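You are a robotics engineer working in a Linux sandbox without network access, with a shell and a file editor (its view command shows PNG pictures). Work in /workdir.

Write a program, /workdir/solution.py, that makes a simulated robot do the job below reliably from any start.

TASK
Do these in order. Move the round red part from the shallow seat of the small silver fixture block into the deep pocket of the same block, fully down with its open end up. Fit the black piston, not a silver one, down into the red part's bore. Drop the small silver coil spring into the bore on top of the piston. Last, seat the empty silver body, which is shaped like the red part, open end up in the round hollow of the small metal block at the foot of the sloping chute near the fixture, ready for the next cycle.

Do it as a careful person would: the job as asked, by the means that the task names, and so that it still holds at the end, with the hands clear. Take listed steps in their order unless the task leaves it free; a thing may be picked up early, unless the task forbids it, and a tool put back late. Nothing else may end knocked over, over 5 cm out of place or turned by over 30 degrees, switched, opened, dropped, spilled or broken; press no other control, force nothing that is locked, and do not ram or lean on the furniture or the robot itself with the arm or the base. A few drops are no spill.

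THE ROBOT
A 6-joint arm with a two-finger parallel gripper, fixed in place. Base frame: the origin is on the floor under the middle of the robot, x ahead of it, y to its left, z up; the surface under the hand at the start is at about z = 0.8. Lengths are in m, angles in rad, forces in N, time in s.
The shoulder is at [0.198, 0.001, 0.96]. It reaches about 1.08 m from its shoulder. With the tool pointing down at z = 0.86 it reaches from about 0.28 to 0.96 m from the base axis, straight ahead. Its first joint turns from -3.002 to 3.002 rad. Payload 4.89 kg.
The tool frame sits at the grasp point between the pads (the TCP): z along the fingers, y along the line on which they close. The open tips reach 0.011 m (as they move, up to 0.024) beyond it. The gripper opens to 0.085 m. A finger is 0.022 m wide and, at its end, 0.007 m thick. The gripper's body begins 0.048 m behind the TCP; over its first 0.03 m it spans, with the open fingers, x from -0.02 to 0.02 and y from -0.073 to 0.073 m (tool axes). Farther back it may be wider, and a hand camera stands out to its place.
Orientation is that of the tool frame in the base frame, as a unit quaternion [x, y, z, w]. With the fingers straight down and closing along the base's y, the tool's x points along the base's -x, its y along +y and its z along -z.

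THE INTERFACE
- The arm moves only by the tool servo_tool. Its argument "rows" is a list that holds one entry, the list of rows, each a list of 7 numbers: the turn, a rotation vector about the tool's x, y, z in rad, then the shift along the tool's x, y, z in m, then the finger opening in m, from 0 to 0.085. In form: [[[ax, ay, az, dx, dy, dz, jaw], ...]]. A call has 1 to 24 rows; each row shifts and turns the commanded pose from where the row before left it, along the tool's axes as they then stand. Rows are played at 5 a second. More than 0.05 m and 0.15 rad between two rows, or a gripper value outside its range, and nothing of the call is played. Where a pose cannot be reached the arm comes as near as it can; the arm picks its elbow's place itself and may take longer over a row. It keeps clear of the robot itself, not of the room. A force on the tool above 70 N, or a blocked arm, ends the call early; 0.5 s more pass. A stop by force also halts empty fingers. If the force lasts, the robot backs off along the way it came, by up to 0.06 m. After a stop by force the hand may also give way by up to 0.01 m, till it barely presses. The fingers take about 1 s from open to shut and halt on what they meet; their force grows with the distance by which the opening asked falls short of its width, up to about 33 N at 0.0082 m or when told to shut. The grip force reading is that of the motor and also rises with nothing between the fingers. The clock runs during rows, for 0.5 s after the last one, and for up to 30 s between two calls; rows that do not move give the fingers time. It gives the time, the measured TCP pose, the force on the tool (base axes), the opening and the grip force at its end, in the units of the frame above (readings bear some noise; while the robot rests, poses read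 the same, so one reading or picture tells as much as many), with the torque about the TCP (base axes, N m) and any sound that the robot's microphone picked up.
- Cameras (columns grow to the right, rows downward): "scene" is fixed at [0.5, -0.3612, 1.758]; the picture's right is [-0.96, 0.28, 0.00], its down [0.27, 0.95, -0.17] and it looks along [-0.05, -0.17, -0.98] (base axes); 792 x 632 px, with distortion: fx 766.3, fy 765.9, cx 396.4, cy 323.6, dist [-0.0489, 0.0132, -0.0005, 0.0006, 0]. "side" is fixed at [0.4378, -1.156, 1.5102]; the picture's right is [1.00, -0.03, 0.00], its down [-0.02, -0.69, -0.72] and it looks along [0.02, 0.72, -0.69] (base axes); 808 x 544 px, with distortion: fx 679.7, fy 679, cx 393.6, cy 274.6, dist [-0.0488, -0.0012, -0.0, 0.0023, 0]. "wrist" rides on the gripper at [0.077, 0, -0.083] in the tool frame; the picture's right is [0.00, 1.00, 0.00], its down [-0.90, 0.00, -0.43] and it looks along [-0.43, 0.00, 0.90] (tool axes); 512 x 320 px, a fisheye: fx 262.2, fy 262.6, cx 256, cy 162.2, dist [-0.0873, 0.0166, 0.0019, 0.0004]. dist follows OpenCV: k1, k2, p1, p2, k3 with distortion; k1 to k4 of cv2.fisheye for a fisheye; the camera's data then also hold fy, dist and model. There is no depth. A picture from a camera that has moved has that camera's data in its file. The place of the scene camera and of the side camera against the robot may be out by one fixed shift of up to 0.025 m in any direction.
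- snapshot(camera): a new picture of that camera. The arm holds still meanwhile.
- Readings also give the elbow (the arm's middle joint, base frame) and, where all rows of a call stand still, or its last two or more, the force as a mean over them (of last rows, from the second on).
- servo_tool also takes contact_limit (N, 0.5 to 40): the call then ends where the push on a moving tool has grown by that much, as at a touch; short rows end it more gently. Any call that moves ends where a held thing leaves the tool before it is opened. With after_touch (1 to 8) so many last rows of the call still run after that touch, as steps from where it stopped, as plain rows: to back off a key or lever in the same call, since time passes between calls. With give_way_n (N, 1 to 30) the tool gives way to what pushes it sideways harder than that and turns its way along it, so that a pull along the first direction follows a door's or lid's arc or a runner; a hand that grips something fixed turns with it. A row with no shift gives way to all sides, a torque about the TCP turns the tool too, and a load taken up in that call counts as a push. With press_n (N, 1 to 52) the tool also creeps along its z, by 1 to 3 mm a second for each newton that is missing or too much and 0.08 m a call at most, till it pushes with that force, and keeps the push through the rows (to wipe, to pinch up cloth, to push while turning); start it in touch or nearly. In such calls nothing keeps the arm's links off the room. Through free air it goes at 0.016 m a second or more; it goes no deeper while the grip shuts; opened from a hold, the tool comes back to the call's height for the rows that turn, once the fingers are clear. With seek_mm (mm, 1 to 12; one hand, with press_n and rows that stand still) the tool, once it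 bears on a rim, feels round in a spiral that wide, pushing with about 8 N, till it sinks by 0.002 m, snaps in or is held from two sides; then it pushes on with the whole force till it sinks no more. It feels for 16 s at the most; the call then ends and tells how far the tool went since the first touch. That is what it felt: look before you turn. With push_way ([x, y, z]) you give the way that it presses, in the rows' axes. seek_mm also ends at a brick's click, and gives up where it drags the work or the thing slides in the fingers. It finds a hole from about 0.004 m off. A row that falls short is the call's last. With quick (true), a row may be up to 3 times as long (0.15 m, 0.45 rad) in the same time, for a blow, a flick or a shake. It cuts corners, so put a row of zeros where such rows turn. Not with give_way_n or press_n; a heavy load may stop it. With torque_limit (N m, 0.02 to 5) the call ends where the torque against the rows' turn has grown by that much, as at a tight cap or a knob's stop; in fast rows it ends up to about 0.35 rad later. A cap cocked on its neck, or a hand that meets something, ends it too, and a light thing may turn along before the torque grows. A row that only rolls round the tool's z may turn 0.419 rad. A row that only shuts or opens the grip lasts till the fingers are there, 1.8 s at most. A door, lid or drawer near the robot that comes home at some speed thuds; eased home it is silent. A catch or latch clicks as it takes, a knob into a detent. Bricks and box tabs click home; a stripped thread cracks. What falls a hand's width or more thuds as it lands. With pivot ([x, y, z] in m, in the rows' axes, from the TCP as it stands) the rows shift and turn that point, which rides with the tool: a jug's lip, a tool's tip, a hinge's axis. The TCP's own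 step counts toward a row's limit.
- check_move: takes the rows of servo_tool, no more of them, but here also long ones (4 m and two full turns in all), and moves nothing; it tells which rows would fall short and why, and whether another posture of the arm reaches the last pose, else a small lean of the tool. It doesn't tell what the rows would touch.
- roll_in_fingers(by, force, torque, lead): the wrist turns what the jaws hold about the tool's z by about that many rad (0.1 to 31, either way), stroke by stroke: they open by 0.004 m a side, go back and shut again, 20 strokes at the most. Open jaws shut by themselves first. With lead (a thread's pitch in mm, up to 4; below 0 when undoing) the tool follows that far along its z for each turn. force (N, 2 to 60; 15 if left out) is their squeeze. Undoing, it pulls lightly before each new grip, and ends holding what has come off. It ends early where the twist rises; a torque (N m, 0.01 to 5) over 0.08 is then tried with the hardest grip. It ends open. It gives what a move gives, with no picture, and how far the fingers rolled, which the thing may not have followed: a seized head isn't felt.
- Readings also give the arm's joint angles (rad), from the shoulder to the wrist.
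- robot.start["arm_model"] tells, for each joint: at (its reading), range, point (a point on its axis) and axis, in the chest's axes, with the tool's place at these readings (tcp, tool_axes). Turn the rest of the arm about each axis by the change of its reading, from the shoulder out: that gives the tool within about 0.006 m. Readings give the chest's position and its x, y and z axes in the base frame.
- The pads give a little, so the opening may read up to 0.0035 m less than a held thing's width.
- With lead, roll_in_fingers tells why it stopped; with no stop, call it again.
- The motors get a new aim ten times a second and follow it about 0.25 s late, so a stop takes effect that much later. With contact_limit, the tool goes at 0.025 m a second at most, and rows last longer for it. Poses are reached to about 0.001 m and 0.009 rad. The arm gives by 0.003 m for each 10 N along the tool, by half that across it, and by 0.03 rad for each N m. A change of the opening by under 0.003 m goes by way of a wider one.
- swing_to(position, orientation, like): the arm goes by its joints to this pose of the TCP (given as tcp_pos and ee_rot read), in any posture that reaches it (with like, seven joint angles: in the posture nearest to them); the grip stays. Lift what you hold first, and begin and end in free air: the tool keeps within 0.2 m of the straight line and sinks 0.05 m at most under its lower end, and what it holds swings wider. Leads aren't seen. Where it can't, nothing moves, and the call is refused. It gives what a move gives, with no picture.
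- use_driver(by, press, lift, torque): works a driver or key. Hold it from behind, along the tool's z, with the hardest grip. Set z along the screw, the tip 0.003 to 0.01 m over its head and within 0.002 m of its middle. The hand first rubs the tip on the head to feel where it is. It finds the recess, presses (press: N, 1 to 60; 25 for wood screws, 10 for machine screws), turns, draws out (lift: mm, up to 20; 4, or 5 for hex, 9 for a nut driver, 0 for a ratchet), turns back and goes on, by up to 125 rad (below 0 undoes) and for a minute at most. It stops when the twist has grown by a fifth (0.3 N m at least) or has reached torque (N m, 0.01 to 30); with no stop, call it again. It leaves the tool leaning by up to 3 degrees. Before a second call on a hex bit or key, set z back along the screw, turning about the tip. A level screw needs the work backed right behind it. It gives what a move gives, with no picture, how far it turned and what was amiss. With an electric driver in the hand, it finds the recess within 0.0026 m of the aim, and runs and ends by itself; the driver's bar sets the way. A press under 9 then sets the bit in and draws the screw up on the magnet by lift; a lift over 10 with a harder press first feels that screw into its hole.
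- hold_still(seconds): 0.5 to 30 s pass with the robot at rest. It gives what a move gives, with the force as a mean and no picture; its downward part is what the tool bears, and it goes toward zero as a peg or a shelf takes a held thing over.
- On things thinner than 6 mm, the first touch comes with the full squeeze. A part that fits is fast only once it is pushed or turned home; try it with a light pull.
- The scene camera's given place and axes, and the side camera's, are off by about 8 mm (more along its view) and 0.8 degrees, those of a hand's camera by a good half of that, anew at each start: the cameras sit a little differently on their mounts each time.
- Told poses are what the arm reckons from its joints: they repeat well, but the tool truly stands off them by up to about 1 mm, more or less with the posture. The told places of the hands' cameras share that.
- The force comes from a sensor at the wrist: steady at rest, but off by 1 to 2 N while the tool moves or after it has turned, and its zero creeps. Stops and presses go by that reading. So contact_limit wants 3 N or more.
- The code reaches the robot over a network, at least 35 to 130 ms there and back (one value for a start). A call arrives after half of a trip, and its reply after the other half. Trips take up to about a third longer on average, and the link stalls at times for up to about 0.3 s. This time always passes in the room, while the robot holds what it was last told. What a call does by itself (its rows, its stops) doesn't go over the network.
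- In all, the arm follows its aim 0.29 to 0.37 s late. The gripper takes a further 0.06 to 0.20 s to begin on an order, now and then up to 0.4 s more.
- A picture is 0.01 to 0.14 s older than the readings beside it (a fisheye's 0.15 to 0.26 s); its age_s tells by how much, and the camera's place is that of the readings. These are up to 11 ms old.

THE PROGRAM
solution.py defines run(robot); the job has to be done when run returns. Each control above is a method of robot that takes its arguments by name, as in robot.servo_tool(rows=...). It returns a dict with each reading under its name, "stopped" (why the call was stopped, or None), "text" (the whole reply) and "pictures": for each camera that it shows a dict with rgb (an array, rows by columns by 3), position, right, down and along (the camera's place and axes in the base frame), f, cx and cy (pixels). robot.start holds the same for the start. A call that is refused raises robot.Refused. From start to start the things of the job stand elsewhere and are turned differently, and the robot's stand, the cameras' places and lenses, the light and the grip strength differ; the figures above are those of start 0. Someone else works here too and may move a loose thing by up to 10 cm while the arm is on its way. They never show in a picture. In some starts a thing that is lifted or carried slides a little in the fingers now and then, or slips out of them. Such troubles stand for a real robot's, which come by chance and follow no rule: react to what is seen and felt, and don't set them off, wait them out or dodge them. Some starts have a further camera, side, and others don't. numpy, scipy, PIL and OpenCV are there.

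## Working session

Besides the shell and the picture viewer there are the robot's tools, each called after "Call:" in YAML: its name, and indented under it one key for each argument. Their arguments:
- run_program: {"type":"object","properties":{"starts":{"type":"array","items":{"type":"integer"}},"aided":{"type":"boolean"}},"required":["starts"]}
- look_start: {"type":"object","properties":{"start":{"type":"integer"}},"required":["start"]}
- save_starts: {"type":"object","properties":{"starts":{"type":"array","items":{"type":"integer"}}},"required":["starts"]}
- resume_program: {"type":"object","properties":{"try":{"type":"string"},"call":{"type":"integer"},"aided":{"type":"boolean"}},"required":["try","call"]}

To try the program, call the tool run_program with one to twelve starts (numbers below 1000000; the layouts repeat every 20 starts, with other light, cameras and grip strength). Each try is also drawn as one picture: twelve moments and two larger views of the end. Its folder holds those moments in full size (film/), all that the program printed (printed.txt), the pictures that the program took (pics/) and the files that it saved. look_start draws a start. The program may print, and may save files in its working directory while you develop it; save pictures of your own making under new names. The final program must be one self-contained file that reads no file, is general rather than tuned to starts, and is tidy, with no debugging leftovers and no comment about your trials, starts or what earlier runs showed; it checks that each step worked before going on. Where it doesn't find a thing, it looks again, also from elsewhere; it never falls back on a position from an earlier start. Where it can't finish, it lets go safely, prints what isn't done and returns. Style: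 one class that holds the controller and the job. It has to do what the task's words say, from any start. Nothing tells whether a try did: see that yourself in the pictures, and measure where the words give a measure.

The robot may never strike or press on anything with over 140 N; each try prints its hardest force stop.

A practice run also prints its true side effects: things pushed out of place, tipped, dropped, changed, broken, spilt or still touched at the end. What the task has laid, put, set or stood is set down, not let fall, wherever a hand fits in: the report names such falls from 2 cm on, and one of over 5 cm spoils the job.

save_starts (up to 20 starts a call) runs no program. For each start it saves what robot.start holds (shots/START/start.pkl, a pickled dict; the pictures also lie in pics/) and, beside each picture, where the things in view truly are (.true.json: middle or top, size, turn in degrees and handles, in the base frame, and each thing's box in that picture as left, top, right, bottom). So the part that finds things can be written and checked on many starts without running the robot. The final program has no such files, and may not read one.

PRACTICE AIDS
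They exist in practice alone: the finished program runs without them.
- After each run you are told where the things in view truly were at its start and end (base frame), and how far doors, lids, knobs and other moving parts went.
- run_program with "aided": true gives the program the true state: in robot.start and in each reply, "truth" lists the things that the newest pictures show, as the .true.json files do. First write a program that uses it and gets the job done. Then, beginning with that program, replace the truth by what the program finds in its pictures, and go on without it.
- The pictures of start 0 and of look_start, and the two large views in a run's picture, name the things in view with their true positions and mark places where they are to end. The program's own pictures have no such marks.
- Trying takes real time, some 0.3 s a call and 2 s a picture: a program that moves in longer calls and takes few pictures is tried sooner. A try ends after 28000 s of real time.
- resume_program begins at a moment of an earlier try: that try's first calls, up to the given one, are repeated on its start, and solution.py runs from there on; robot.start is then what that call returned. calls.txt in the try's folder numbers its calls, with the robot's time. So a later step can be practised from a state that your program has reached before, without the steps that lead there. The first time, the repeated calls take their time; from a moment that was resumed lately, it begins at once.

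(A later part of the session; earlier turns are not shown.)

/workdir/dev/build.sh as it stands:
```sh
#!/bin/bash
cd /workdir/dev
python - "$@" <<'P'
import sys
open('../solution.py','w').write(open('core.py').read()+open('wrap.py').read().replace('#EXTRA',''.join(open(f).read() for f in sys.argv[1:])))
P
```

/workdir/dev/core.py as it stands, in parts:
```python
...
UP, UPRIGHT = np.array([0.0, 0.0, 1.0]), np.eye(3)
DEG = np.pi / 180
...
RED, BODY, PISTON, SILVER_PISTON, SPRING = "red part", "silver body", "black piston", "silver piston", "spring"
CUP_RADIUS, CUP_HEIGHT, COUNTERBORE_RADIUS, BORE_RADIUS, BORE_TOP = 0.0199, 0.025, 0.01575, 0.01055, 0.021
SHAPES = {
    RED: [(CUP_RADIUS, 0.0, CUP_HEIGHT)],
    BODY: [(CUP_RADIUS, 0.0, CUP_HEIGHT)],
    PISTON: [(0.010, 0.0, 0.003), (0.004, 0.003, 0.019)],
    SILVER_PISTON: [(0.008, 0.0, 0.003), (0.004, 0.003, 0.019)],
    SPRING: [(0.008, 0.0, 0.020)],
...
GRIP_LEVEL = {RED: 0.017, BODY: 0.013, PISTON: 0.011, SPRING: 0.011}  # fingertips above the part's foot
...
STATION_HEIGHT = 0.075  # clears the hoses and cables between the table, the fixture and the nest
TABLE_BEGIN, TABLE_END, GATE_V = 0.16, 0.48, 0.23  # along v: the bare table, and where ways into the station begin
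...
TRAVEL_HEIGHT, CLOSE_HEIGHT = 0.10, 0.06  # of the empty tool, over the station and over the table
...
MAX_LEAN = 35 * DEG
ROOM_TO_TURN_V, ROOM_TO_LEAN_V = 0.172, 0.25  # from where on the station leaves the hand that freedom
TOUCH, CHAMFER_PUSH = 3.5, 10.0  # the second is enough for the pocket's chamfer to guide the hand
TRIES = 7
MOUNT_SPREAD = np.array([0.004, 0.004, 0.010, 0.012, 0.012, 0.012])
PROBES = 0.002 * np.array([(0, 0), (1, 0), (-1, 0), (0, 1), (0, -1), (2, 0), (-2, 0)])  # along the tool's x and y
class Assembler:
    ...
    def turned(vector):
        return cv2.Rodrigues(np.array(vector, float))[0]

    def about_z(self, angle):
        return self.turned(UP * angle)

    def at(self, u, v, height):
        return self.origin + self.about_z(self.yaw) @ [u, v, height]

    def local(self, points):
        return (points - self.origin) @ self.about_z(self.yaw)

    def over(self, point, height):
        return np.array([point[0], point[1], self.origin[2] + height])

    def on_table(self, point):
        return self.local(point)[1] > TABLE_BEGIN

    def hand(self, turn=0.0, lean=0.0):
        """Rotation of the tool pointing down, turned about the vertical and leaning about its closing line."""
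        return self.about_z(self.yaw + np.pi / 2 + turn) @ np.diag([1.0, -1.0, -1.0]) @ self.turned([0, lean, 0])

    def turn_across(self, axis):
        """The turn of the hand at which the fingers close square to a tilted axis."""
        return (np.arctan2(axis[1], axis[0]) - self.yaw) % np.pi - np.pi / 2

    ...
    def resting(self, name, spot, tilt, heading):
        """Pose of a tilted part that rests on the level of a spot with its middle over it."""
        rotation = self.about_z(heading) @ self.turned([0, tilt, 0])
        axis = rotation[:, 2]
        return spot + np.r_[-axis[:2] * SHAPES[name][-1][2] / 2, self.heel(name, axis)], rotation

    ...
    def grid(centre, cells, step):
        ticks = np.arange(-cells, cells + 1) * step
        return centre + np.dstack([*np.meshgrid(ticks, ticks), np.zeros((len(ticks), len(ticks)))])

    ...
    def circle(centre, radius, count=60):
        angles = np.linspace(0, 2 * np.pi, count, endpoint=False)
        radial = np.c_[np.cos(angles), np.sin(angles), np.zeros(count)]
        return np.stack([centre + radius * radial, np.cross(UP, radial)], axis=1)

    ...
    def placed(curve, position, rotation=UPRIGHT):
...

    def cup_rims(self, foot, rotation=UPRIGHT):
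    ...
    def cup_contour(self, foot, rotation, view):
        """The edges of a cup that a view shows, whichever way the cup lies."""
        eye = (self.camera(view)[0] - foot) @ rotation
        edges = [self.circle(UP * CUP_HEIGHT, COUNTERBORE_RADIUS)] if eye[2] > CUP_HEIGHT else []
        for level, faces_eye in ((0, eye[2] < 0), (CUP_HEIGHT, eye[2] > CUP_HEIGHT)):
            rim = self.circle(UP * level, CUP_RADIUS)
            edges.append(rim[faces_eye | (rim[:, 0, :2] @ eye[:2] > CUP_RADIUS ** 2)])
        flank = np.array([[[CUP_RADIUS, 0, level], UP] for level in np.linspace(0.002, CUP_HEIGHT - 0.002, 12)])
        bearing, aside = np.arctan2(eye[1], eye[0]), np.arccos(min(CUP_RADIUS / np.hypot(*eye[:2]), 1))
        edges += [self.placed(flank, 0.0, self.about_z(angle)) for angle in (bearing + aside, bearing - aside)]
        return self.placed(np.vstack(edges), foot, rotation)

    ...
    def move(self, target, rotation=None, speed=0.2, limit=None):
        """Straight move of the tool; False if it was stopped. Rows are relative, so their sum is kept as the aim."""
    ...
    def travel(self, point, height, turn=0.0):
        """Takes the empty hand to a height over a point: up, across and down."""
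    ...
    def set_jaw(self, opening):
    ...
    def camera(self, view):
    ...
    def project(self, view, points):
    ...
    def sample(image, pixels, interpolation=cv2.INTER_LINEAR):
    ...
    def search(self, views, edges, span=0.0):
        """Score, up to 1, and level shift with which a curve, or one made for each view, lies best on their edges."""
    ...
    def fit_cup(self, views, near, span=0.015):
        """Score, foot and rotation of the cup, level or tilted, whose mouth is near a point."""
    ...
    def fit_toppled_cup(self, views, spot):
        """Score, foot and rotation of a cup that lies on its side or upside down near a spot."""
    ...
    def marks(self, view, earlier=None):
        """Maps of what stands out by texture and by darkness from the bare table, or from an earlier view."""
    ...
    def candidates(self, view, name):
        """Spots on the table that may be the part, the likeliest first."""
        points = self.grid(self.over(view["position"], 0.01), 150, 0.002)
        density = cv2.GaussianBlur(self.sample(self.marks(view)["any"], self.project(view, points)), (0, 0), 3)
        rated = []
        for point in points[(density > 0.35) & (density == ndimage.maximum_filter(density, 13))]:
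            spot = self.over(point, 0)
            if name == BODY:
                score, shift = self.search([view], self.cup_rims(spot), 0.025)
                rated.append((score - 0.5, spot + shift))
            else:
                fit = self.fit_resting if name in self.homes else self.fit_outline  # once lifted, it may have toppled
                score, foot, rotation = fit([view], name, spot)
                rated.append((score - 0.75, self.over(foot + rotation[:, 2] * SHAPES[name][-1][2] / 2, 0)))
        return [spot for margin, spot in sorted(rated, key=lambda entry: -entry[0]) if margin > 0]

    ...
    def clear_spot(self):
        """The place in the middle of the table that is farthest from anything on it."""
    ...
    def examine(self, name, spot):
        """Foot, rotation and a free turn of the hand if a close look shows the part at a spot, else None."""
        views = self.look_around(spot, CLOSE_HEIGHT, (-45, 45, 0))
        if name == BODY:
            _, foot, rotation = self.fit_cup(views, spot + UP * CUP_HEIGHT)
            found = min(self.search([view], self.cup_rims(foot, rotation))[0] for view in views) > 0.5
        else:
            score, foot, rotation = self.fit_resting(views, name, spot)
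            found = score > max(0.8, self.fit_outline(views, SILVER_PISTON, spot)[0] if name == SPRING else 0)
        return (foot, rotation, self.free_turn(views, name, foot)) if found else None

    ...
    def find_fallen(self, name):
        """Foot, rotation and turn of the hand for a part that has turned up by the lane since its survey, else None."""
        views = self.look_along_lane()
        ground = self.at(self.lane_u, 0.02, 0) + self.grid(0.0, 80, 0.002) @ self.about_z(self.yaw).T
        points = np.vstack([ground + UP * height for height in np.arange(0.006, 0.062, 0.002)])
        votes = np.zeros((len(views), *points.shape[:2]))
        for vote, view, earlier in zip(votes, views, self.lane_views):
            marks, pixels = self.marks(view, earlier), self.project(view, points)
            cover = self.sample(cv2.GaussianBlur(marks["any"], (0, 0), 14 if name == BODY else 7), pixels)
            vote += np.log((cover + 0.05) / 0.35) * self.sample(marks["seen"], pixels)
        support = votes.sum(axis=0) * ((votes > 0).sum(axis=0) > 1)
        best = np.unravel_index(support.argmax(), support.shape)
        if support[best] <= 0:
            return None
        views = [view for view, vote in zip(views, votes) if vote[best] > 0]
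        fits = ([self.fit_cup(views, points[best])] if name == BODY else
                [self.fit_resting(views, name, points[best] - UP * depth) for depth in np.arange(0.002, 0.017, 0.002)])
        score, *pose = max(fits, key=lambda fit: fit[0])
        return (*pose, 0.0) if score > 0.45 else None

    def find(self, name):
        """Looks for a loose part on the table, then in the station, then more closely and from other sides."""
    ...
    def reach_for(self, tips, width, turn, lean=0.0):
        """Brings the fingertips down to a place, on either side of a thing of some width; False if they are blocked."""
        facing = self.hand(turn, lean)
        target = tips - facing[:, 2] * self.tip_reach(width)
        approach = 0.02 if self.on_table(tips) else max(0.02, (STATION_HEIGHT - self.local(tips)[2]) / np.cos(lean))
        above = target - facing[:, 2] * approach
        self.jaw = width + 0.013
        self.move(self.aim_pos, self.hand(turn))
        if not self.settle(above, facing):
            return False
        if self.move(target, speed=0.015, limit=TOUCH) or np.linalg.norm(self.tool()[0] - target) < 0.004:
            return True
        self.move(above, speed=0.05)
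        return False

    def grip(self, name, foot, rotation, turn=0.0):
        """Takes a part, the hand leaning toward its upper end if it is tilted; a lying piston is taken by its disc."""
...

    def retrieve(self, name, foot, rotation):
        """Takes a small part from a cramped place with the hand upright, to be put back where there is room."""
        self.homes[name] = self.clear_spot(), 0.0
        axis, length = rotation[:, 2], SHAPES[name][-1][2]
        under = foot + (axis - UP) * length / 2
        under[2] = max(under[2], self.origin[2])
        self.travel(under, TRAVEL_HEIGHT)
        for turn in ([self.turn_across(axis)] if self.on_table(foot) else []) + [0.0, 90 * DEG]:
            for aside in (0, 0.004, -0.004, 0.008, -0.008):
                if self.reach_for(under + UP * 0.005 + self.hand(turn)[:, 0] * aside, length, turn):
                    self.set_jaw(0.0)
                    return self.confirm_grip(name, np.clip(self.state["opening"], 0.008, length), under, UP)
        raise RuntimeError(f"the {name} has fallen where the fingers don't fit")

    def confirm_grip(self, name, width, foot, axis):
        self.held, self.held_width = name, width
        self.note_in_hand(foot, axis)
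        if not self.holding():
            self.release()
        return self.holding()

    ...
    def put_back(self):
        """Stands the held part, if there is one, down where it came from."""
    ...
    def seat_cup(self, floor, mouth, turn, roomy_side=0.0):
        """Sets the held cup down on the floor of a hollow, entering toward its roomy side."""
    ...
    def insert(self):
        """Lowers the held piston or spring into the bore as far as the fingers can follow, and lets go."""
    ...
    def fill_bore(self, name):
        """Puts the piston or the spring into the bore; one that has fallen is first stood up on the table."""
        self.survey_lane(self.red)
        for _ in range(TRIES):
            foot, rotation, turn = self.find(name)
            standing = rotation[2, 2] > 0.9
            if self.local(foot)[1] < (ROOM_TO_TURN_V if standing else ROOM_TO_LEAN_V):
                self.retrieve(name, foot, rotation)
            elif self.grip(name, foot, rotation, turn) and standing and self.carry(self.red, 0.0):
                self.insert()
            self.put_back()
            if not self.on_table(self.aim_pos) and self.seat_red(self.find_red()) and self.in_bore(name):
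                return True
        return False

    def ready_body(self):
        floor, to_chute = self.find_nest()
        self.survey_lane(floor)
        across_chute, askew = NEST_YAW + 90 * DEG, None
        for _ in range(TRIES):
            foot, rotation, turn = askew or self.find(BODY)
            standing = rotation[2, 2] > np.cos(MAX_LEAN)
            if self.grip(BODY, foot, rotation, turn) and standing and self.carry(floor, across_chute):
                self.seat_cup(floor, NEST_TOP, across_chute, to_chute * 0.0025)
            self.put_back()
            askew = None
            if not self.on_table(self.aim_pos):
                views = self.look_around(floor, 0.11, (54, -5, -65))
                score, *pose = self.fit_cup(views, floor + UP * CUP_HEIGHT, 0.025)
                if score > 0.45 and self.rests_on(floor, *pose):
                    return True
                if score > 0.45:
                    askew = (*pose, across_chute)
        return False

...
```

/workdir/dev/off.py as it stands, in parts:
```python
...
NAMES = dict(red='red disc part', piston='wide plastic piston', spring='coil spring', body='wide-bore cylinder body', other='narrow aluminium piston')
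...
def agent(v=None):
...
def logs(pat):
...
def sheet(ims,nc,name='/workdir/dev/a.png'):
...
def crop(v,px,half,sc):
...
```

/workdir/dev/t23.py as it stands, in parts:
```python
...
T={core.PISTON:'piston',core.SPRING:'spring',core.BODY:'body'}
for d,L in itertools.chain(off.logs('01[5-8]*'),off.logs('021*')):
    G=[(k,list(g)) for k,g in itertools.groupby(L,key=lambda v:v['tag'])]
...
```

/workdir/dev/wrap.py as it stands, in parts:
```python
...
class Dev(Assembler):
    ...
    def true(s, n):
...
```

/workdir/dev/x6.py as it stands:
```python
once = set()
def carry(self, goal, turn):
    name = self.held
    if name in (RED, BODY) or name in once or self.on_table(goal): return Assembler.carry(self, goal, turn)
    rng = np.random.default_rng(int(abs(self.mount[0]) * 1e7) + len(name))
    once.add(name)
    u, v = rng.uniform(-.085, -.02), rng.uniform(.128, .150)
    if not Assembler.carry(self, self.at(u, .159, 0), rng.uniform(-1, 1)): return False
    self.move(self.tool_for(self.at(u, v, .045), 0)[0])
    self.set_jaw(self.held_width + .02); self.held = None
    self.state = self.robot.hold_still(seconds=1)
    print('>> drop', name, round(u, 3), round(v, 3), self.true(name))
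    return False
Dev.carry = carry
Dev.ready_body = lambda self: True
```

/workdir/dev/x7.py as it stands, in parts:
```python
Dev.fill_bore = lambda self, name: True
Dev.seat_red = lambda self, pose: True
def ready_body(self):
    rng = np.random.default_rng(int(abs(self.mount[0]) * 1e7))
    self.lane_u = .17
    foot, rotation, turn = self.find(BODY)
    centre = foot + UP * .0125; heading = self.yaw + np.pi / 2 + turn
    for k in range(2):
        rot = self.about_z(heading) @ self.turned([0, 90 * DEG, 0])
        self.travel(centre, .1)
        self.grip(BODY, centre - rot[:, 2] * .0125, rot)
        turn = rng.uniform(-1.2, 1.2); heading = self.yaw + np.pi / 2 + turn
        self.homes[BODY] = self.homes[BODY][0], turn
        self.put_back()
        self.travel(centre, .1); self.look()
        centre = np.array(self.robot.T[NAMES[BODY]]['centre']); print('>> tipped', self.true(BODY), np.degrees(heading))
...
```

```bash
cd /workdir && grep -h ">>\|!!" runs/024*/printed.txt | cut -c1-150; cd dev; cat > t24.py <<'P'
import off,core,numpy as np,itertools,cv2,time
from scipy import ndimage
np.set_printoptions(precision=0,suppress=True)
ims=[]
for d,L in off.logs('024*'):
    for k,g in itertools.groupby(L,key=lambda v:v['tag']):
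        g=list(g); a=off.agent(g[0])
        if 'close' not in k and 'far' not in k: continue
        c=np.array(g[-1]['truth'][off.NAMES['body']]['centre']); spot=a.over(c,0)
        def show(r): return '%.2f %s t%d h%d'%(r[0],(r[1]+r[2][:,2]*.0125-c)*1e3,round(np.degrees(np.arccos(r[2][2,2]))),(np.degrees(np.arctan2(r[2][1,2],r[2][0,2])-float(k.split(':')[-1])))%360)
        if 'close' in k:
            V=[g[1],g[2],g[4]]; _,f,r=a.fit_cup(V,spot+[0,0,.025])
            print(d,k[-16:-8],'upright %.2f'%min(a.search([v],a.cup_rims(f,r))[0] for v in V),show((0,f,r)),'| 3:',show(a.fit_toppled_cup(V,spot)),'| 5:',show(a.fit_toppled_cup(g,spot)))
            ims+=[off.crop(v,a.project(v,c),60,1) for v in g]
        else:
            for v in g:
                P=a.grid(a.over(c,.01),25,.002); D=cv2.GaussianBlur(a.sample(a.marks(v)['any'],a.project(v,P)),(0,0),3)
                print('    far dens %.2f'%D.max(),(P.reshape(-1,3)[D.argmax()]-c)[:2]*1e3,show(a.fit_toppled_cup([v],spot)),'empty %.2f'%a.fit_toppled_cup([v],spot+a.about_z(a.yaw)@[0,.08,0])[0])
off.sheet(ims,10)
P
python t24.py
```

```text
>> tipped TRUE [-99.4 385.2   7.4] t90 165.14936838555133
>> tipped TRUE [-98.7 383.1  -0.6] t180 170.3766735417497
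>> tipped TRUE [ 10.  341.    7.5] t90 187.91138524105168
>> tipped TRUE [ 20.6 333.3  -0.5] t180 119.05579703975131
>> tipped TRUE [-337.8  224.7    7.5] t90 117.44393980203239
>> tipped TRUE [-336.4  223.3   -0.5] t180 102.74062315352836
024_start1 /close0: upright 0.17 0.00 [ 8. -1. -0.] t47 h80 | 3: 0.44 [ 0. -1.  0.] t90 h184 | 5: 0.40 [ 0. -1.  0.] t90 h184
    far dens 0.84 [-10. -20.] 0.43 [-2.  7. -7.] t180 h194 empty 0.30
    far dens 0.67 [14. -4.] 0.39 [ 8. -3. -7.] t180 h194 empty 0.05
    far dens 0.59 [ 14. -14.] 0.38 [-1.  6. -7.] t180 h194 empty 0.23
024_start1 /close1: upright 0.32 0.00 [ 1. -2. -1.] t2 h78 | 3: 0.59 [ 1. -2.  1.] t180 h189 | 5: 0.51 [ 1. -2.  1.] t180 h189
    far dens 0.78 [8. 6.] 0.70 [ 1. -1.  1.] t180 h189 empty 0.31
    far dens 0.48 [-12.  12.] 0.74 [ 2. -1.  1.] t180 h189 empty 0.04
    far dens 0.50 [ 16. -20.] 0.72 [ 1. -2.  1.] t180 h189 empty 0.25
024_start210 /close0: upright 0.16 0.00 [2. 3. 9.] t38 h86 | 3: 0.54 [ 0.  1. -0.] t90 h182 | 5: 0.53 [ 0.  0. -0.] t90 h182
    far dens 0.90 [12. 50.] 0.59 [ 0.  1. -0.] t90 h182 empty 0.21
    far dens 0.95 [10. 50.] 0.40 [ 0.  0. -0.] t90 h182 empty 0.04
    far dens 0.91 [10. 50.] 0.43 [ 0.  1. -0.] t90 h182 empty 0.06
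024_start210 /close1: upright 0.35 0.00 [ 0. -0. -0.] t1 h198 | 3: 0.65 [0. 0. 1.] t180 h240 | 5: 0.56 [0. 0. 1.] t180 h240
    far dens 0.92 [-2. 50.] 0.77 [0. 1. 1.] t180 h240 empty 0.22
    far dens 0.96 [-2. 50.] 0.75 [0. 0. 1.] t180 h240 empty 0.07
    far dens 0.94 [-2. 50.] 0.74 [0. 0. 1.] t180 h240 empty 0.13
024_start213 /close0: upright 0.15 0.00 [ 9. -5. -6.] t29 h267 | 3: 0.44 [ 0.  0. -0.] t90 h182 | 5: 0.41 [ 0.  0. -0.] t90 h182
    far dens 0.85 [ -4. -20.] 0.46 [ 0. -1. -0.] t90 h182 empty 0.10
    far dens 0.62 [10. -8.] 0.52 [ 0.  0. -0.] t90 h2 empty 0.03
    far dens 0.71 [ 12. -16.] 0.48 [ 0.  0. -0.] t90 h182 empty 0.07
024_start213 /close1: upright 0.26 0.00 [-1. -1. -0.] t4 h281 | 3: 0.59 [0. 0. 1.] t180 h257 | 5: 0.55 [0. 0. 1.] t180 h257
    far dens 0.80 [10.  6.] 0.52 [-1.  0.  1.] t180 h257 empty 0.14
    far dens 0.49 [-18.   0.] 0.72 [1. 0. 1.] t180 h257 empty 0.04
    far dens 0.52 [-16.   4.] 0.76 [ 1. -1.  1.] t180 h257 empty 0.10
```

View /workdir/dev/a.png

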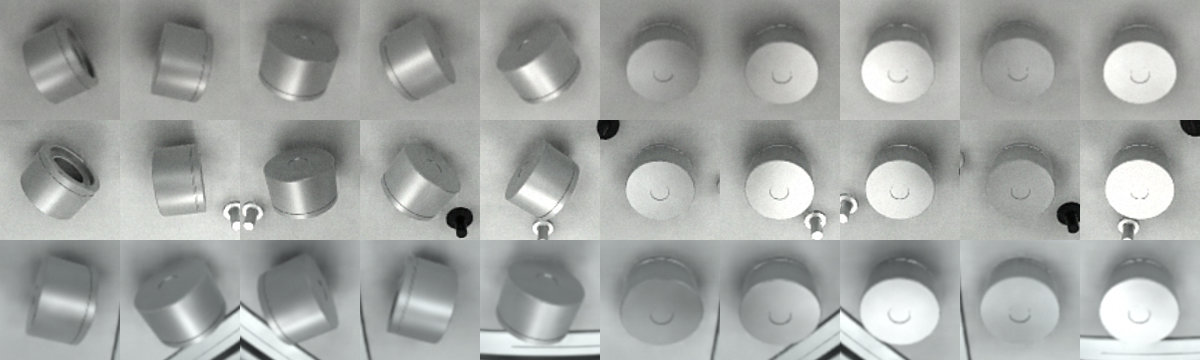

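```bash
cd /workdir/dev; cat > t25.py <<'P'
import off,core,numpy as np,itertools,cv2,time
from functools import partial
np.set_printoptions(precision=2,suppress=True)
UP=core.UP
def contour(a,foot,rot,level,view):
    c=a.cup_contour(foot,rot,view)
    if not level: return c
    eye=(a.camera(view)[0]-foot)@rot; rim=a.circle(UP*level,.0199)
    return np.vstack([c,a.placed(rim[rim[:,0,:2]@eye[:2]>.0199**2],foot,rot)])
for d,L in off.logs('024*'):
    for k,g in itertools.groupby(L,key=lambda v:v['tag']):
        g=list(g); a=off.agent(g[0])
        if 'close0' not in k: continue
        c=np.array(g[-1]['truth'][off.NAMES['body']]['centre']); spot=a.over(c,0); h=float(k.split(':')[-1])
        for V in ([g[1],g[2],g[4]],[g[0],g[1],g[4]],[g[2],g[3],g[4]]):
            print(d,[np.array([max(a.search(V,partial(contour,a,*a.resting(core.BODY,spot,np.pi/2,h+f+e),lv),.004)[0] for e in(-.08,.09)) for f in(np.pi,0)]) for lv in(0,.0205,.0213,.022)])
S=[]
for d,L in off.logs('02[12]_start[48]'):
    for k,g in itertools.groupby(L,key=lambda v:v['tag']):
        g=list(g); a=off.agent(g[0])
        if 'examine' in k and len(g)==3:
            spot=a.over(g[-1]['tool'][0],0); b=np.array(g[-1]['truth'][off.NAMES['body']]['centre'])
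            S.append('%.2f%s'%(a.fit_toppled_cup(g,spot)[0],'B' if np.linalg.norm((b-spot)[:2])<.04 else ''))
print(sorted(S))
P
python t25.py
```

```text
024_start1 [array([0.42, 0.32]), array([0.39, 0.26]), array([0.37, 0.26]), array([0.4 , 0.27])]
024_start1 [array([0.38, 0.33]), array([0.34, 0.26]), array([0.33, 0.26]), array([0.35, 0.28])]
024_start1 [array([0.42, 0.3 ]), array([0.4 , 0.24]), array([0.38, 0.25]), array([0.39, 0.25])]
024_start210 [array([0.47, 0.41]), array([0.41, 0.3 ]), array([0.4, 0.3]), array([0.4 , 0.31])]
024_start210 [array([0.49, 0.48]), array([0.43, 0.35]), array([0.41, 0.35]), array([0.42, 0.36])]
024_start210 [array([0.43, 0.32]), array([0.42, 0.26]), array([0.41, 0.26]), array([0.42, 0.27])]
024_start213 [array([0.43, 0.31]), array([0.4 , 0.25]), array([0.4 , 0.25]), array([0.44, 0.26])]
024_start213 [array([0.39, 0.28]), array([0.37, 0.24]), array([0.38, 0.24]), array([0.39, 0.25])]
024_start213 [array([0.43, 0.34]), array([0.39, 0.27]), array([0.4 , 0.28]), array([0.4 , 0.28])]
['0.07', '0.07', '0.08', '0.08', '0.08', '0.08', '0.08', '0.09', '0.09', '0.09', '0.09', '0.09', '0.10', '0.11', '0.12', '0.12', '0.12', '0.12', '0.13', '0.13', '0.13', '0.14', '0.19', '0.24', '0.25', '0.26', '0.26', '0.27', '0.27', '0.42B', '0.52B', '0.52B', '0.53B', '0.54B', '0.55B', '0.56B', '0.57B', '0.57B', '0.57B', '0.61B']
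```

```bash
cd /workdir && python - <<'P'
s=open('dev/core.py').read()
def rep(a,b):
    global s
    assert s.count(a)==1,a
    s=s.replace(a,b)
def between(a,b,new):
    global s
    i=s.index(a); j=s.index(b,i); s=s[:i]+new+s[j:]
rep("((0, eye[2] < 0), (CUP_HEIGHT, eye[2] > CUP_HEIGHT))","((0, eye[2] < 0), (CUP_GROOVE, False), (CUP_HEIGHT, eye[2] > CUP_HEIGHT))")
rep("CUP_RADIUS, CUP_HEIGHT, COUNTERBORE_RADIUS, BORE_RADIUS, BORE_TOP = 0.0199, 0.025, 0.01575, 0.01055, 0.021\n",
    "CUP_RADIUS, CUP_HEIGHT, CUP_GROOVE = 0.0199, 0.025, 0.0205\nCOUNTERBORE_RADIUS, BORE_RADIUS, BORE_TOP = 0.01575, 0.01055, 0.021\n")
rep("from functools import partial\n","from functools import partial\nfrom itertools import product\n")
between("        rated = []\n","        return [spot for margin",'''        rated, may_have_toppled = [], name in self.homes
        for point in points[(density > 0.35) & (density == ndimage.maximum_filter(density, 13))]:
            spot = self.over(point, 0)
            if name == BODY:
                score, shift = self.search([view], self.cup_rims(spot), 0.025)
                least, foot, rotation = 0.5, spot + shift, UPRIGHT
                if score < least and may_have_toppled:
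                    least, score, foot, rotation = TOPPLED_SCORE, *self.fit_toppled_cup([view], spot)
            else:
                fit = self.fit_resting if may_have_toppled else self.fit_outline
                least, score, foot, rotation = 0.75, *fit([view], name, spot)
            rated.append((score - least, self.over(foot + rotation[:, 2] * SHAPES[name][-1][2] / 2, 0)))
''')
rep('''for view in views) > 0.5
        else:''','''for view in views) > 0.5
            if not found and name in self.homes:
                score, foot, rotation = self.fit_toppled_cup(views, spot)
                found = score > TOPPLED_SCORE
        else:''')
rep('''        return (*pose, 0.0) if score > 0.45 else None
''','''        found = score > 0.45
        if not found and name == BODY:
            score, *pose = self.fit_toppled_cup(views, points[best] - UP * CUP_RADIUS)
            found = score > TOPPLED_SCORE
        return (*pose, 0.0) if found else None
''')
rep("TRIES = 7\n","TRIES = 8\nTOPPLED_SCORE = 0.3  # the least with which a cup on its side or upside down counts as seen\n")
rep('''        approach = 0.02 if self.on_table(tips) else max(0.02, (STATION_HEIGHT - self.local(tips)[2]) / np.cos(lean))
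''','''        _, v, height = self.local(tips)
        approach = 0.02 if v > TABLE_BEGIN + width else max(0.02, (STATION_HEIGHT - height) / np.cos(lean))
''')
between("    def retrieve(self","        raise RuntimeError(f\"the {name} has fallen",'''    def retrieve(self, name, foot, rotation):
        """Takes a part from a cramped place with the hand upright, to be put back where there is room."""
        self.homes[name] = self.clear_spot(), 0.0
        axis, (radius, _, length) = rotation[:, 2], SHAPES[name][-1]
        size = max(length, 2 * radius)
        under = foot + (axis - UP) * length / 2
        under[2] = max(under[2], self.origin[2])
        self.travel(under, TRAVEL_HEIGHT)
        roomy, tight = (size, 0.005), (2 * radius - 0.004, GRIP_LEVEL[name])
        turns = ([self.turn_across(axis)] if self.on_table(foot) or name == BODY else []) + [0.0, 90 * DEG]
        for (width, level), turn, aside in product((roomy, tight), turns, 2 * PROBES):
            if self.reach_for(under + UP * level + self.hand(turn)[:, :2] @ aside, width, turn):
                self.set_jaw(0.0)
                return self.confirm_grip(name, np.clip(self.state["opening"], 0.008, size), under, UP)
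''')
rep('''    def confirm_grip(self''','''    def take(self, name, foot, rotation, turn):
        """Picks up a loose part; False unless it is held fit for use, without first being stood on the table."""
        standing = rotation[2, 2] > np.cos(MAX_LEAN)
        has_room = self.local(foot)[1] > (ROOM_TO_TURN_V if standing else ROOM_TO_LEAN_V)
        if has_room or name == BODY and rotation[2, 2] > 0.5:
            return self.grip(name, foot, rotation, turn) and standing
        self.retrieve(name, foot, rotation)
        return False

    def confirm_grip(self''')
between("            foot, rotation, turn = self.find(name)\n","                self.insert()",'''            if self.take(name, *self.find(name)) and self.carry(self.red, 0.0):
''')
between("            foot, rotation, turn = askew or self.find(BODY)\n","                self.seat_cup(floor",'''            if self.take(BODY, *(askew or self.find(BODY))) and self.carry(floor, across_chute):
''')
rep('''"""Puts the piston or the spring into the bore; one that has fallen is first stood up on the table."""''','''"""Puts the piston or the spring into the bore."""''')
open('dev/core.py','w').write(s)
open('dev/x8.py','w').write('''Dev.fill_bore = lambda self, name: True
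Dev.seat_red = lambda self, pose: True
once = []
def take(self, name, foot, rotation, turn):
    if once: return Assembler.take(self, name, foot, rotation, turn)
    once.append(1)
    rng = np.random.default_rng(int(abs(self.mount[0]) * 1e7))
    centre = foot + UP * .0125
    rot = self.about_z(self.yaw + np.pi / 2 + turn + np.pi * rng.integers(2)) @ self.turned([0, 90 * DEG, 0])
    self.grip(BODY, centre - rot[:, 2] * .0125, rot)
    self.homes[BODY] = self.at(rng.uniform(.1, .2), rng.uniform(.19, .22), 0), rng.uniform(-.6, .6)
    self.put_back(); print('>> tipped', self.true(BODY))
    return False
Dev.take = take
''')
open('dev/x9.py','w').write('''once = set()
def carry(self, goal, turn):
    name = self.held
    if name == RED or name in once or self.on_table(goal): return Assembler.carry(self, goal, turn)
    rng = np.random.default_rng(int(abs(self.mount[0]) * 1e7) + len(name))
    u, v = (.171, rng.uniform(.13, .16)) if name == BODY else (rng.uniform(.03, .04), .100)
    if not Assembler.carry(self, self.at(u, v, 0), turn): return False
    once.add(name)
    if name != BODY: self.move(self.aim_pos - UP * .05, speed=.015, limit=TOUCH)
    self.set_jaw(self.held_width + .008); self.held = None
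    self.state = self.robot.hold_still(seconds=1)
    print('>> drop', name, round(u, 3), round(v, 3), self.true(name))
    return False
Dev.carry = carry
''')
P
awk 'length>120' dev/core.py; cd dev; sed -i "s/itertools.chain(off.logs('01\[5-8\]\*'),off.logs('021\*'))/off.logs('01[56]_start[41]*')/" t23.py; python t23.py | grep body; cd ..; dev/build.sh x8.py
```

```text
015_start4 silver body true [154. 116.  41.] 95 est None
016_start10 silver body true [174. 191.  20.] 90 est None
```

Call:
run_program:
  starts: [213,3]
  aided: true

```text
start 213: the program ran to its end; ended at 291 s after 157 calls; force stops 0; side effects: none; picture: runs/025_start213/film.png
truly, at the start (base frame, m): red disc part middle [0.605, -0.683, 0.839], turned -135.0 degrees; deep fixture pocket top [0.639, -0.649, 0.814], turned -135.0 degrees; wide plastic piston middle [0.551, -0.422, 0.809], turned 109.0 degrees; bore of the red disc part top [0.605, -0.683, 0.829], turned -135.0 degrees; coil spring middle [0.3, -0.431, 0.806], turned -121.0 degrees; wide-bore cylinder body middle [0.193, -0.745, 0.812], turned -76.0 degrees; pick-up nest top [0.738, -0.574, 0.83], turned 9.0 degrees; narrow aluminium piston middle [0.492, -0.388, 0.809], turned -135.0 degrees
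truly, at the end (base frame, m): red disc part middle [0.605, -0.683, 0.839], turned -135.0 degrees; deep fixture pocket top [0.639, -0.649, 0.814], turned -135.0 degrees; wide plastic piston middle [0.551, -0.422, 0.809], turned 109.0 degrees; bore of the red disc part top [0.605, -0.683, 0.829], turned -135.0 degrees; coil spring middle [0.3, -0.431, 0.806], turned -121.0 degrees; wide-bore cylinder body middle [0.739, -0.574, 0.842], turned 0.0 degrees; pick-up nest top [0.738, -0.574, 0.83], turned 9.0 degrees; narrow aluminium piston middle [0.492, -0.388, 0.809], turned -135.0 degrees; upper coils middle [0.3, -0.431, 0.814], slid to 0.0 (shut 0.0, open 0.008); clamp knob middle [0.877, -0.53, 0.818], turned to 0.0 degrees (shut 0.0, open 180.0)
truly, parts that move: upper coils slides from 0 (shut) to 8 (open) mm: 0 at the start, 0 to 0 on the way, 0 at the end; spring feeder slide slides from 0 (shut) to 66 (open) mm: 0 at the start, 0 to 0 on the way, 0 at the end; clamp knob turns from 0 (shut) to 180 (open) degrees: 0 at the start, 0 to 0 on the way, 0 at the end; slotted stop bar slides from 0 (shut) to 40 (open) mm: 0 at the start, 0 to 0 on the way, 0 at the end; height probe slides from 0 (shut) to 64 (open) mm: 0 at the start, 0 to 0 on the way, 0 at the end; press ram slides from 0 (shut) to 40 (open) mm: 0 at the start, 0 to 0 on the way, 0 at the end; cap pusher slides from 0 (shut) to 83 (open) mm: 0 at the start, 0 to 0 on the way, 0 at the end

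start 3: the program ran to its end; ended at 301 s after 158 calls; force stops 0; side effects: none; picture: runs/025_start3/film.png
truly, at the start (base frame, m): red disc part middle [0.499, -0.718, 0.839], turned -135.0 degrees; deep fixture pocket top [0.533, -0.685, 0.814], turned -135.0 degrees; wide plastic piston middle [0.082, -0.662, 0.809], turned -28.0 degrees; bore of the red disc part top [0.499, -0.718, 0.829], turned -135.0 degrees; coil spring middle [0.269, -0.467, 0.806], turned 135.0 degrees; wide-bore cylinder body middle [0.086, -0.762, 0.812], turned -148.0 degrees; pick-up nest top [0.632, -0.609, 0.83], turned 9.0 degrees; upper coils middle [0.269, -0.467, 0.814], slid to 0.0 (shut 0.0, open 0.008); narrow aluminium piston middle [0.327, -0.481, 0.809], turned -135.0 degrees
truly, at the end (base frame, m): red disc part middle [0.499, -0.718, 0.839], turned -135.0 degrees; deep fixture pocket top [0.533, -0.685, 0.814], turned -135.0 degrees; wide plastic piston middle [0.082, -0.662, 0.809], turned -28.0 degrees; bore of the red disc part top [0.499, -0.718, 0.829], turned -135.0 degrees; coil spring middle [0.269, -0.467, 0.806], turned 135.0 degrees; wide-bore cylinder body middle [0.634, -0.609, 0.842], turned -71.0 degrees; pick-up nest top [0.632, -0.609, 0.83], turned 9.0 degrees; narrow aluminium piston middle [0.327, -0.481, 0.809], turned -135.0 degrees; upper coils middle [0.269, -0.467, 0.814], slid to 0.0 (shut 0.0, open 0.008); clamp knob middle [0.771, -0.566, 0.818], turned to 0.0 degrees (shut 0.0, open 180.0)
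truly, parts that move: upper coils slides from 0 (shut) to 8 (open) mm: 0 at the start, 0 to 0 on the way, 0 at the end; spring feeder slide slides from 0 (shut) to 66 (open) mm: 0 at the start, 0 to 0 on the way, 0 at the end; clamp knob turns from 0 (shut) to 180 (open) degrees: 0 at the start, 0 to 0 on the way, 0 at the end; slotted stop bar slides from 0 (shut) to 40 (open) mm: 0 at the start, 0 to 0 on the way, 0 at the end; height probe slides from 0 (shut) to 64 (open) mm: 0 at the start, 0 to 0 on the way, 0 at the end; press ram slides from 0 (shut) to 40 (open) mm: 0 at the start, 0 to 0 on the way, 0 at the end; cap pusher slides from 0 (shut) to 83 (open) mm: 0 at the start, 0 to 0 on the way, 0 at the end
```

```bash
cd /workdir && python dev/ev.py runs/025* | grep -v " carry"; dev/build.sh x9.py
```

```text
== 025_start213 END t 290.5 cpu 51 calls 158 views 39 rej 0
   grip silver body #63 v22 -> True foot [-335.9 234.5 12.2] open 0.0397 TRUE [-335.5 246.8 0.5] t0
   put_back silver body #68 v22 -> None TRUE [183.6 185.5 7.5] t90
   >> tipped TRUE [183.6 185.5 7.5] t90
   fit_cup #78 v26 -> (0.274 [195.9 179.7 10.2] tilt45.7)
   find silver body #78 v26 -> ([181.9 198.2 19.9] tilt90.0 0.000) TRUE [183.6 185.5 7.5] t90
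   retrieve silver body #90 v27 -> True TRUE [182.9 184.8 7.5] t90
   put_back silver body #95 v27 -> None TRUE [ 29.9 330.2 7.5] t90
   fit_cup #105 v31 -> (0.246 [ 37.8 325.8 13.7] tilt33.9)
   find silver body #105 v31 -> ([ 28.4 342.7 19.9] tilt90.0 0.000) TRUE [ 29.9 330.2 7.5] t90
   grip silver body #109 v31 -> True foot [ 28.6 342.7 19.9] open 0.0403 TRUE [ 29.9 330.2 7.5] t90
   put_back silver body #115 v31 -> None TRUE [ 27. 340.1 -0.5] t0
== 025_start3 END t 301.2 cpu 70 calls 159 views 46 rej 3
   grip silver body #60 v22 -> True foot [-323.6 273.8 13. ] open 0.0394 TRUE [-324.4 260.8 0.7] t0
   !! call 62 stopped in row 15: the held thing left the tool; the commanded pose is now the measured on [-23.7 229.4 79.6]
   put_back silver body #63 v22 -> None TRUE [-116.5 275. 7.7] t90
   >> tipped TRUE [-116.5 275. 7.7] t90
   fit_cup #73 v26 -> (0.268 [-74.1 188.2 -5.5] tilt41.8)
   examine silver body #73 v26 -> None TRUE [-116.5 275. 7.7] t90
   fit_cup #83 v30 -> (0.421 [-20.1 175.8 2.4] tilt44.4)
   examine silver body #83 v30 -> None TRUE [-116.5 275. 7.7] t90
   fit_cup #93 v34 -> (0.240 [-121.2 300.7 2.6] tilt50.0)
   find silver body #93 v34 -> ([-115.2 261.8 19.9] tilt90.0 0.000) TRUE [-116.5 275. 7.7] t90
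   grip silver body #100 v34 -> True foot [-115.6 261.7 19.9] open 0.0394 TRUE [-118. 275. 7.7] t90
   put_back silver body #106 v34 -> None TRUE [-116.5 265.1 -0.3] t0
   fit_cup #116 v38 -> (0.044 [-90.4 264.3 51.2] tilt35.3)
   examine silver body #116 v38 -> None TRUE [-43. 303.3 -0.3] t0
```

Call:
run_program:
  starts: [210,6,11]
  aided: true

```text
start 210: the program ran to its end; ended at 1230 s after 715 calls; force stops 0; side effects: none; picture: runs/026_start210/film.png
truly, at the start (base frame, m): red disc part middle [0.534, -0.683, 0.839], turned -135.0 degrees; deep fixture pocket top [0.568, -0.649, 0.814], turned -135.0 degrees; wide plastic piston middle [0.313, -0.384, 0.809], turned 126.0 degrees; bore of the red disc part top [0.534, -0.683, 0.829], turned -135.0 degrees; coil spring middle [0.137, -0.798, 0.806], turned 20.0 degrees; wide-bore cylinder body middle [0.233, -0.486, 0.812], turned 112.0 degrees; pick-up nest top [0.667, -0.574, 0.83], turned 9.0 degrees; narrow aluminium piston middle [0.338, -0.471, 0.809], turned -135.0 degrees
truly, at the end (base frame, m): red disc part middle [0.568, -0.65, 0.826], turned -135.0 degrees; deep fixture pocket top [0.568, -0.649, 0.814], turned -135.0 degrees; wide plastic piston middle [0.568, -0.649, 0.825], turned 135.0 degrees; bore of the red disc part top [0.568, -0.65, 0.816], turned -135.0 degrees; coil spring middle [0.568, -0.65, 0.825], turned 18.0 degrees; wide-bore cylinder body middle [0.668, -0.574, 0.842], turned -87.0 degrees; pick-up nest top [0.667, -0.574, 0.83], turned 9.0 degrees; narrow aluminium piston middle [0.338, -0.471, 0.809], turned -135.0 degrees; upper coils middle [0.568, -0.65, 0.833], slid to 0.0 (shut 0.0, open 0.008); clamp knob middle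 [0.806, -0.53, 0.818], turned to 0.0 degrees (shut 0.0, open 180.0)
truly, parts that move: spring feeder slide slides from 0 (shut) to 66 (open) mm: 0 at the start, 0 to 0 on the way, 0 at the end; upper coils slides from 0 (shut) to 8 (open) mm: 0 at the start, 0 to 0.1 on the way, 0 at the end; clamp knob turns from 0 (shut) to 180 (open) degrees: 0 at the start, 0 to 0 on the way, 0 at the end; slotted stop bar slides from 0 (shut) to 40 (open) mm: 0 at the start, 0 to 0 on the way, 0 at the end; height probe slides from 0 (shut) to 64 (open) mm: 0 at the start, 0 to 0 on the way, 0 at the end; cap pusher slides from 0 (shut) to 83 (open) mm: 0 at the start, 0 to 0 on the way, 0 at the end; press ram slides from 0 (shut) to 40 (open) mm: 0 at the start, 0 to 0 on the way, 0 at the end

start 6: the program ran to its end; ended at 1039 s after 621 calls; force stops 0; side effects: none; picture: runs/026_start6/film.png
truly, at the start (base frame, m): red disc part middle [0.499, -0.718, 0.839], turned -135.0 degrees; deep fixture pocket top [0.533, -0.685, 0.814], turned -135.0 degrees; wide plastic piston middle [0.368, -0.472, 0.809], turned -134.0 degrees; bore of the red disc part top [0.499, -0.718, 0.829], turned -135.0 degrees; coil spring middle [0.277, -0.661, 0.806], turned -130.0 degrees; wide-bore cylinder body middle [0.087, -0.777, 0.812], turned -10.0 degrees; pick-up nest top [0.632, -0.609, 0.83], turned 9.0 degrees
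truly, at the end (base frame, m): red disc part middle [0.533, -0.684, 0.826], turned -135.0 degrees; deep fixture pocket top [0.533, -0.685, 0.814], turned -135.0 degrees; wide plastic piston middle [0.532, -0.684, 0.825], turned -134.0 degrees; bore of the red disc part top [0.533, -0.684, 0.816], turned -135.0 degrees; wide-bore cylinder body middle [0.634, -0.609, 0.842], turned 97.0 degrees; pick-up nest top [0.632, -0.609, 0.83], turned 9.0 degrees; narrow aluminium piston middle [0.382, -0.427, 0.809], turned -135.0 degrees; upper coils middle [0.533, -0.684, 0.833], slid to 0.0 (shut 0.0, open 0.008); clamp knob middle [0.771, -0.566, 0.818], turned to 0.0 degrees (shut 0.0, open 180.0)
truly, parts that move: upper coils slides from 0 (shut) to 8 (open) mm: 0 at the start, 0 to 0.3 on the way, 0 at the end; spring feeder slide slides from 0 (shut) to 66 (open) mm: 0 at the start, 0 to 0 on the way, 0 at the end; clamp knob turns from 0 (shut) to 180 (open) degrees: 0 at the start, 0 to 0 on the way, 0 at the end; slotted stop bar slides from 0 (shut) to 40 (open) mm: 0 at the start, 0 to 0 on the way, 0 at the end; height probe slides from 0 (shut) to 64 (open) mm: 0 at the start, 0 to 0 on the way, 0 at the end; cap pusher slides from 0 (shut) to 83 (open) mm: 0 at the start, 0 to 0 on the way, 0 at the end; press ram slides from 0 (shut) to 40 (open) mm: 0 at the start, 0 to 0 on the way, 0 at the end

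start 11: the program ran to its end; ended at 1862 s after 1073 calls; force stops 0; side effects: none; picture: runs/026_start11/film.png
truly, at the start (base frame, m): red disc part middle [0.57, -0.718, 0.839], turned -135.0 degrees; deep fixture pocket top [0.604, -0.685, 0.814], turned -135.0 degrees; wide plastic piston middle [0.44, -0.542, 0.809], turned 166.0 degrees; bore of the red disc part top [0.57, -0.718, 0.829], turned -135.0 degrees; coil spring middle [0.242, -0.573, 0.806], turned 110.0 degrees; wide-bore cylinder body middle [0.142, -0.754, 0.812], turned 8.0 degrees; pick-up nest top [0.703, -0.609, 0.83], turned 9.0 degrees; narrow aluminium piston middle [0.443, -0.436, 0.809], turned -135.0 degrees; upper coils middle [0.242, -0.573, 0.814], slid to 0.0 (shut 0.0, open 0.008)
truly, at the end (base frame, m): red disc part middle [0.603, -0.684, 0.826], turned -140.0 degrees; deep fixture pocket top [0.604, -0.685, 0.814], turned -135.0 degrees; wide plastic piston middle [0.603, -0.684, 0.825], turned 168.0 degrees; bore of the red disc part top [0.603, -0.684, 0.816], turned -140.0 degrees; coil spring middle [0.485, -0.678, 0.808], turned 45.0 degrees; wide-bore cylinder body middle [0.142, -0.754, 0.812], turned 8.0 degrees; pick-up nest top [0.703, -0.609, 0.83], turned 9.0 degrees; narrow aluminium piston middle [0.443, -0.436, 0.809], turned -135.0 degrees; upper coils middle [0.48, -0.672, 0.808], slid to -0.0 (shut 0.0, open 0.008); spring feeder slide middle [0.457, -0.844, 0.826], slid to 0.0 (shut 0.0, open 0.066)
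truly, parts that move: upper coils slides from 0 (shut) to 8 (open) mm: 0 at the start, 0 to 0.6 on the way, -0 at the end; spring feeder slide slides from 0 (shut) to 66 (open) mm: 0 at the start, 0 to 0 on the way, 0 at the end; clamp knob turns from 0 (shut) to 180 (open) degrees: 0 at the start, 0 to 0 on the way, 0 at the end; slotted stop bar slides from 0 (shut) to 40 (open) mm: 0 at the start, 0 to 0 on the way, 0 at the end; height probe slides from 0 (shut) to 64 (open) mm: 0 at the start, 0 to 0 on the way, 0 at the end; cap pusher slides from 0 (shut) to 83 (open) mm: 0 at the start, 0 to 0 on the way, 0 at the end
```

```bash
cd /workdir && python dev/ev.py runs/026* | grep -v " carry\|in_bore\|examine"
```

```text
== 026_start11 END t 1861.5 cpu 103 calls 1074 views 220 rej 16
   >> drop black piston 0.032 0.1 TRUE [32.1 98.1 3.3] t27
   find_fallen black piston #143 v46 -> ([32.6 99.8 4. ] tilt0.0 0.000) TRUE [32.1 98.1 3.3] t27
   find black piston #143 v46 -> ([32.6 99.8 4. ] tilt0.0 0.000) TRUE [32.1 98.1 3.3] t27
   retrieve black piston #181 v47 -> True TRUE [28.6 97.4 3.3] t26
   put_back black piston #188 v47 -> None TRUE [ -0.1 344. -0.7] t0
   lower_into black piston #217 v51 -> True touches 1 foot [47.4 1.5 29.4] TRUE [47.4 1.3 29.3] t0
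   !! call 266 stopped in row 7: the held thing left the tool; the commanded pose is now the measured one [34.4 99.6 94.3]
   find spring #314 v85 -> ([ 24.3 172.5 8. ] tilt90.0 -0.262) TRUE [ 37.4 175.9 1.8] t90
   retrieve spring #323 v86 -> True TRUE [ 38.1 176.6 1.8] t90
   put_back spring #328 v86 -> None TRUE [ 1.3 349.7 1.8] t90
   find spring #338 v90 -> ([ 2.1 334.7 8. ] tilt90.0 0.000) TRUE [ 1.3 349.7 1.8] t90
   grip spring #345 v90 -> True foot [ 2.4 334.7 8. ] open 0.0161 TRUE [ 1.3 348.3 1.8] t90
   put_back spring #350 v90 -> None TRUE [ 5.6 334.2 7.8] t180
   find spring #360 v94 -> ([ 5.4 333.7 0. ] tilt0.0 0.000) TRUE [ 5.6 334.2 7.8] t180
   grip spring #366 v94 -> True foot [ 5.2 333.7 -0. ] open 0.0161 TRUE [ 4.9 334.9 7.8] t180
   >> drop spring 0.035 0.1 TRUE [-32.9 89.3 1.8] t90
   find_fallen spring #443 v123 -> ([-33.5 83.4 4. ] tilt90.0 0.000) TRUE [-32.9 89.3 1.8] t90
   find spring #443 v123 -> ([-33.5 83.4 4. ] tilt90.0 0.000) TRUE [-32.9 89.3 1.8] t90
   retrieve spring #546 v124 -> False TRUE [-32.2 88.6 1.8] t90
   find_fallen spring #616 v153 -> ([-31.7 94.4 -8. ] tilt0.0 0.000) TRUE [-32.2 88.6 1.8] t90
   find spring #616 v153 -> ([-31.7 94.4 -8. ] tilt0.0 0.000) TRUE [-32.2 88.6 1.8] t90
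   retrieve spring #711 v154 -> False TRUE [-32.2 88.6 1.8] t90
   find_fallen spring #781 v183 -> ([-31.3 93.5 -6. ] tilt0.0 0.000) TRUE [-32.2 88.6 1.8] t90
   find spring #781 v183 -> ([-31.3 93.5 -6. ] tilt0.0 0.000) TRUE [-32.2 88.6 1.8] t90
   retrieve spring #882 v184 -> False TRUE [-31.5 87.9 1.8] t90
   find_fallen spring #952 v213 -> ([-32.9 82.1 4. ] tilt90.0 0.000) TRUE [-31.5 87.9 1.8] t90
   find spring #952 v213 -> ([-32.9 82.1 4. ] tilt90.0 0.000) TRUE [-31.5 87.9 1.8] t90
   retrieve spring #1056 v214 -> False TRUE [-32.2 88.6 1.8] t90
   fill_bore spring #1070 v220 -> False TRUE [-32.2 88.6 1.8] t90
   Not done: spring onto the piston; silver body into the block at the chute
== 026_start210 END t 1230.3 cpu 105 calls 716 views 156 rej 6
   >> drop black piston 0.037 0.1 TRUE [38.1 98.3 3.5] t29
   find_fallen black piston #140 v47 -> ([ 38. 101.2 6. ] tilt0.0 0.000) TRUE [38.1 98.3 3.5] t29
   find black piston #140 v47 -> ([ 38. 101.2 6. ] tilt0.0 0.000) TRUE [38.1 98.3 3.5] t29
   retrieve black piston #234 v48 -> True TRUE [38.1 98.3 3.5] t31
   put_back black piston #241 v48 -> None TRUE [ 13.1 370.6 -0.5] t0
   !! call 258 stopped in row 1: the held thing left the tool; the commanded pose is now the measured one [ 13.1 371.2 70.5]
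   >> drop spring 0.033 0.1 TRUE [31.7 99. -0. ] t0
   find_fallen spring #419 v108 -> ([31.4 98.8 0. ] tilt0.0 0.000) TRUE [31.7 99. -0. ] t0
   retrieve spring #513 v109 -> True TRUE [31.7 99. -0. ] t0
   put_back spring #520 v109 -> None TRUE [ 13.8 365.6 -0. ] t0
   !! call 602 stopped in row 1: the held thing left the tool; the commanded pose is now the measured one [170.7 230.5 71.1]
   >> drop silver body 0.171 0.131 TRUE [169.5 174.8 7.5] t90
   fit_cup #631 v139 -> (0.393 [177.1 -12.9 39. ] tilt61.7)
   fit_cup #642 v143 -> (0.287 [179.3 167.6 13.8] tilt33.1)
   find silver body #642 v143 -> ([172.5 162.8 19.9] tilt90.0 0.524) TRUE [169.5 174.8 7.5] t90
   retrieve silver body #654 v144 -> True TRUE [169.5 174.8 7.5] t90
   put_back silver body #659 v144 -> None TRUE [ -0.4 372.7 7.5] t90
   fit_cup #669 v148 -> (0.223 [ 15.4 361.2 11.7] tilt51.9)
   find silver body #669 v148 -> ([ 0.9 359.4 19.9] tilt90.0 0.000) TRUE [ -0.4 372.7 7.5] t90
   grip silver body #673 v148 -> True foot [ 0.8 359.4 19.9] open 0.0396 TRUE [ -0.4 372.7 7.5] t90
   put_back silver body #679 v148 -> None TRUE [ 1.8 362.1 -0.5] t0
== 026_start6 END t 1039.2 cpu 70 calls 622 views 131 rej 4
   >> drop black piston 0.04 0.1 TRUE [40. 98.4 3.1] t29
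   find_fallen black piston #134 v42 -> ([ 39.7 100.7 6. ] tilt0.0 0.000) TRUE [40. 98.4 3.1] t29
   find black piston #134 v42 -> ([ 39.7 100.7 6. ] tilt0.0 0.000) TRUE [40. 98.4 3.1] t29
   retrieve black piston #230 v43 -> True TRUE [39.3 97.7 3.1] t29
   put_back black piston #237 v43 -> None TRUE [ -0. 344.4 -0.9] t0
   >> drop spring 0.034 0.1 TRUE [33. 98.4 -0.4] t0
   find_fallen spring #389 v94 -> ([33.5 97.5 -2. ] tilt0.0 0.000) TRUE [33. 98.4 -0.4] t0
   retrieve spring #478 v95 -> True TRUE [33.7 97.7 -0.4] t0
   put_back spring #485 v95 -> None TRUE [ 0.7 343.7 -0.4] t0
   >> drop silver body 0.171 0.146 TRUE [167.1 214.6 -0.9] t0
   fit_cup #581 v123 -> (0.236 [196.9 -12.6 65.1] tilt62.3)
```

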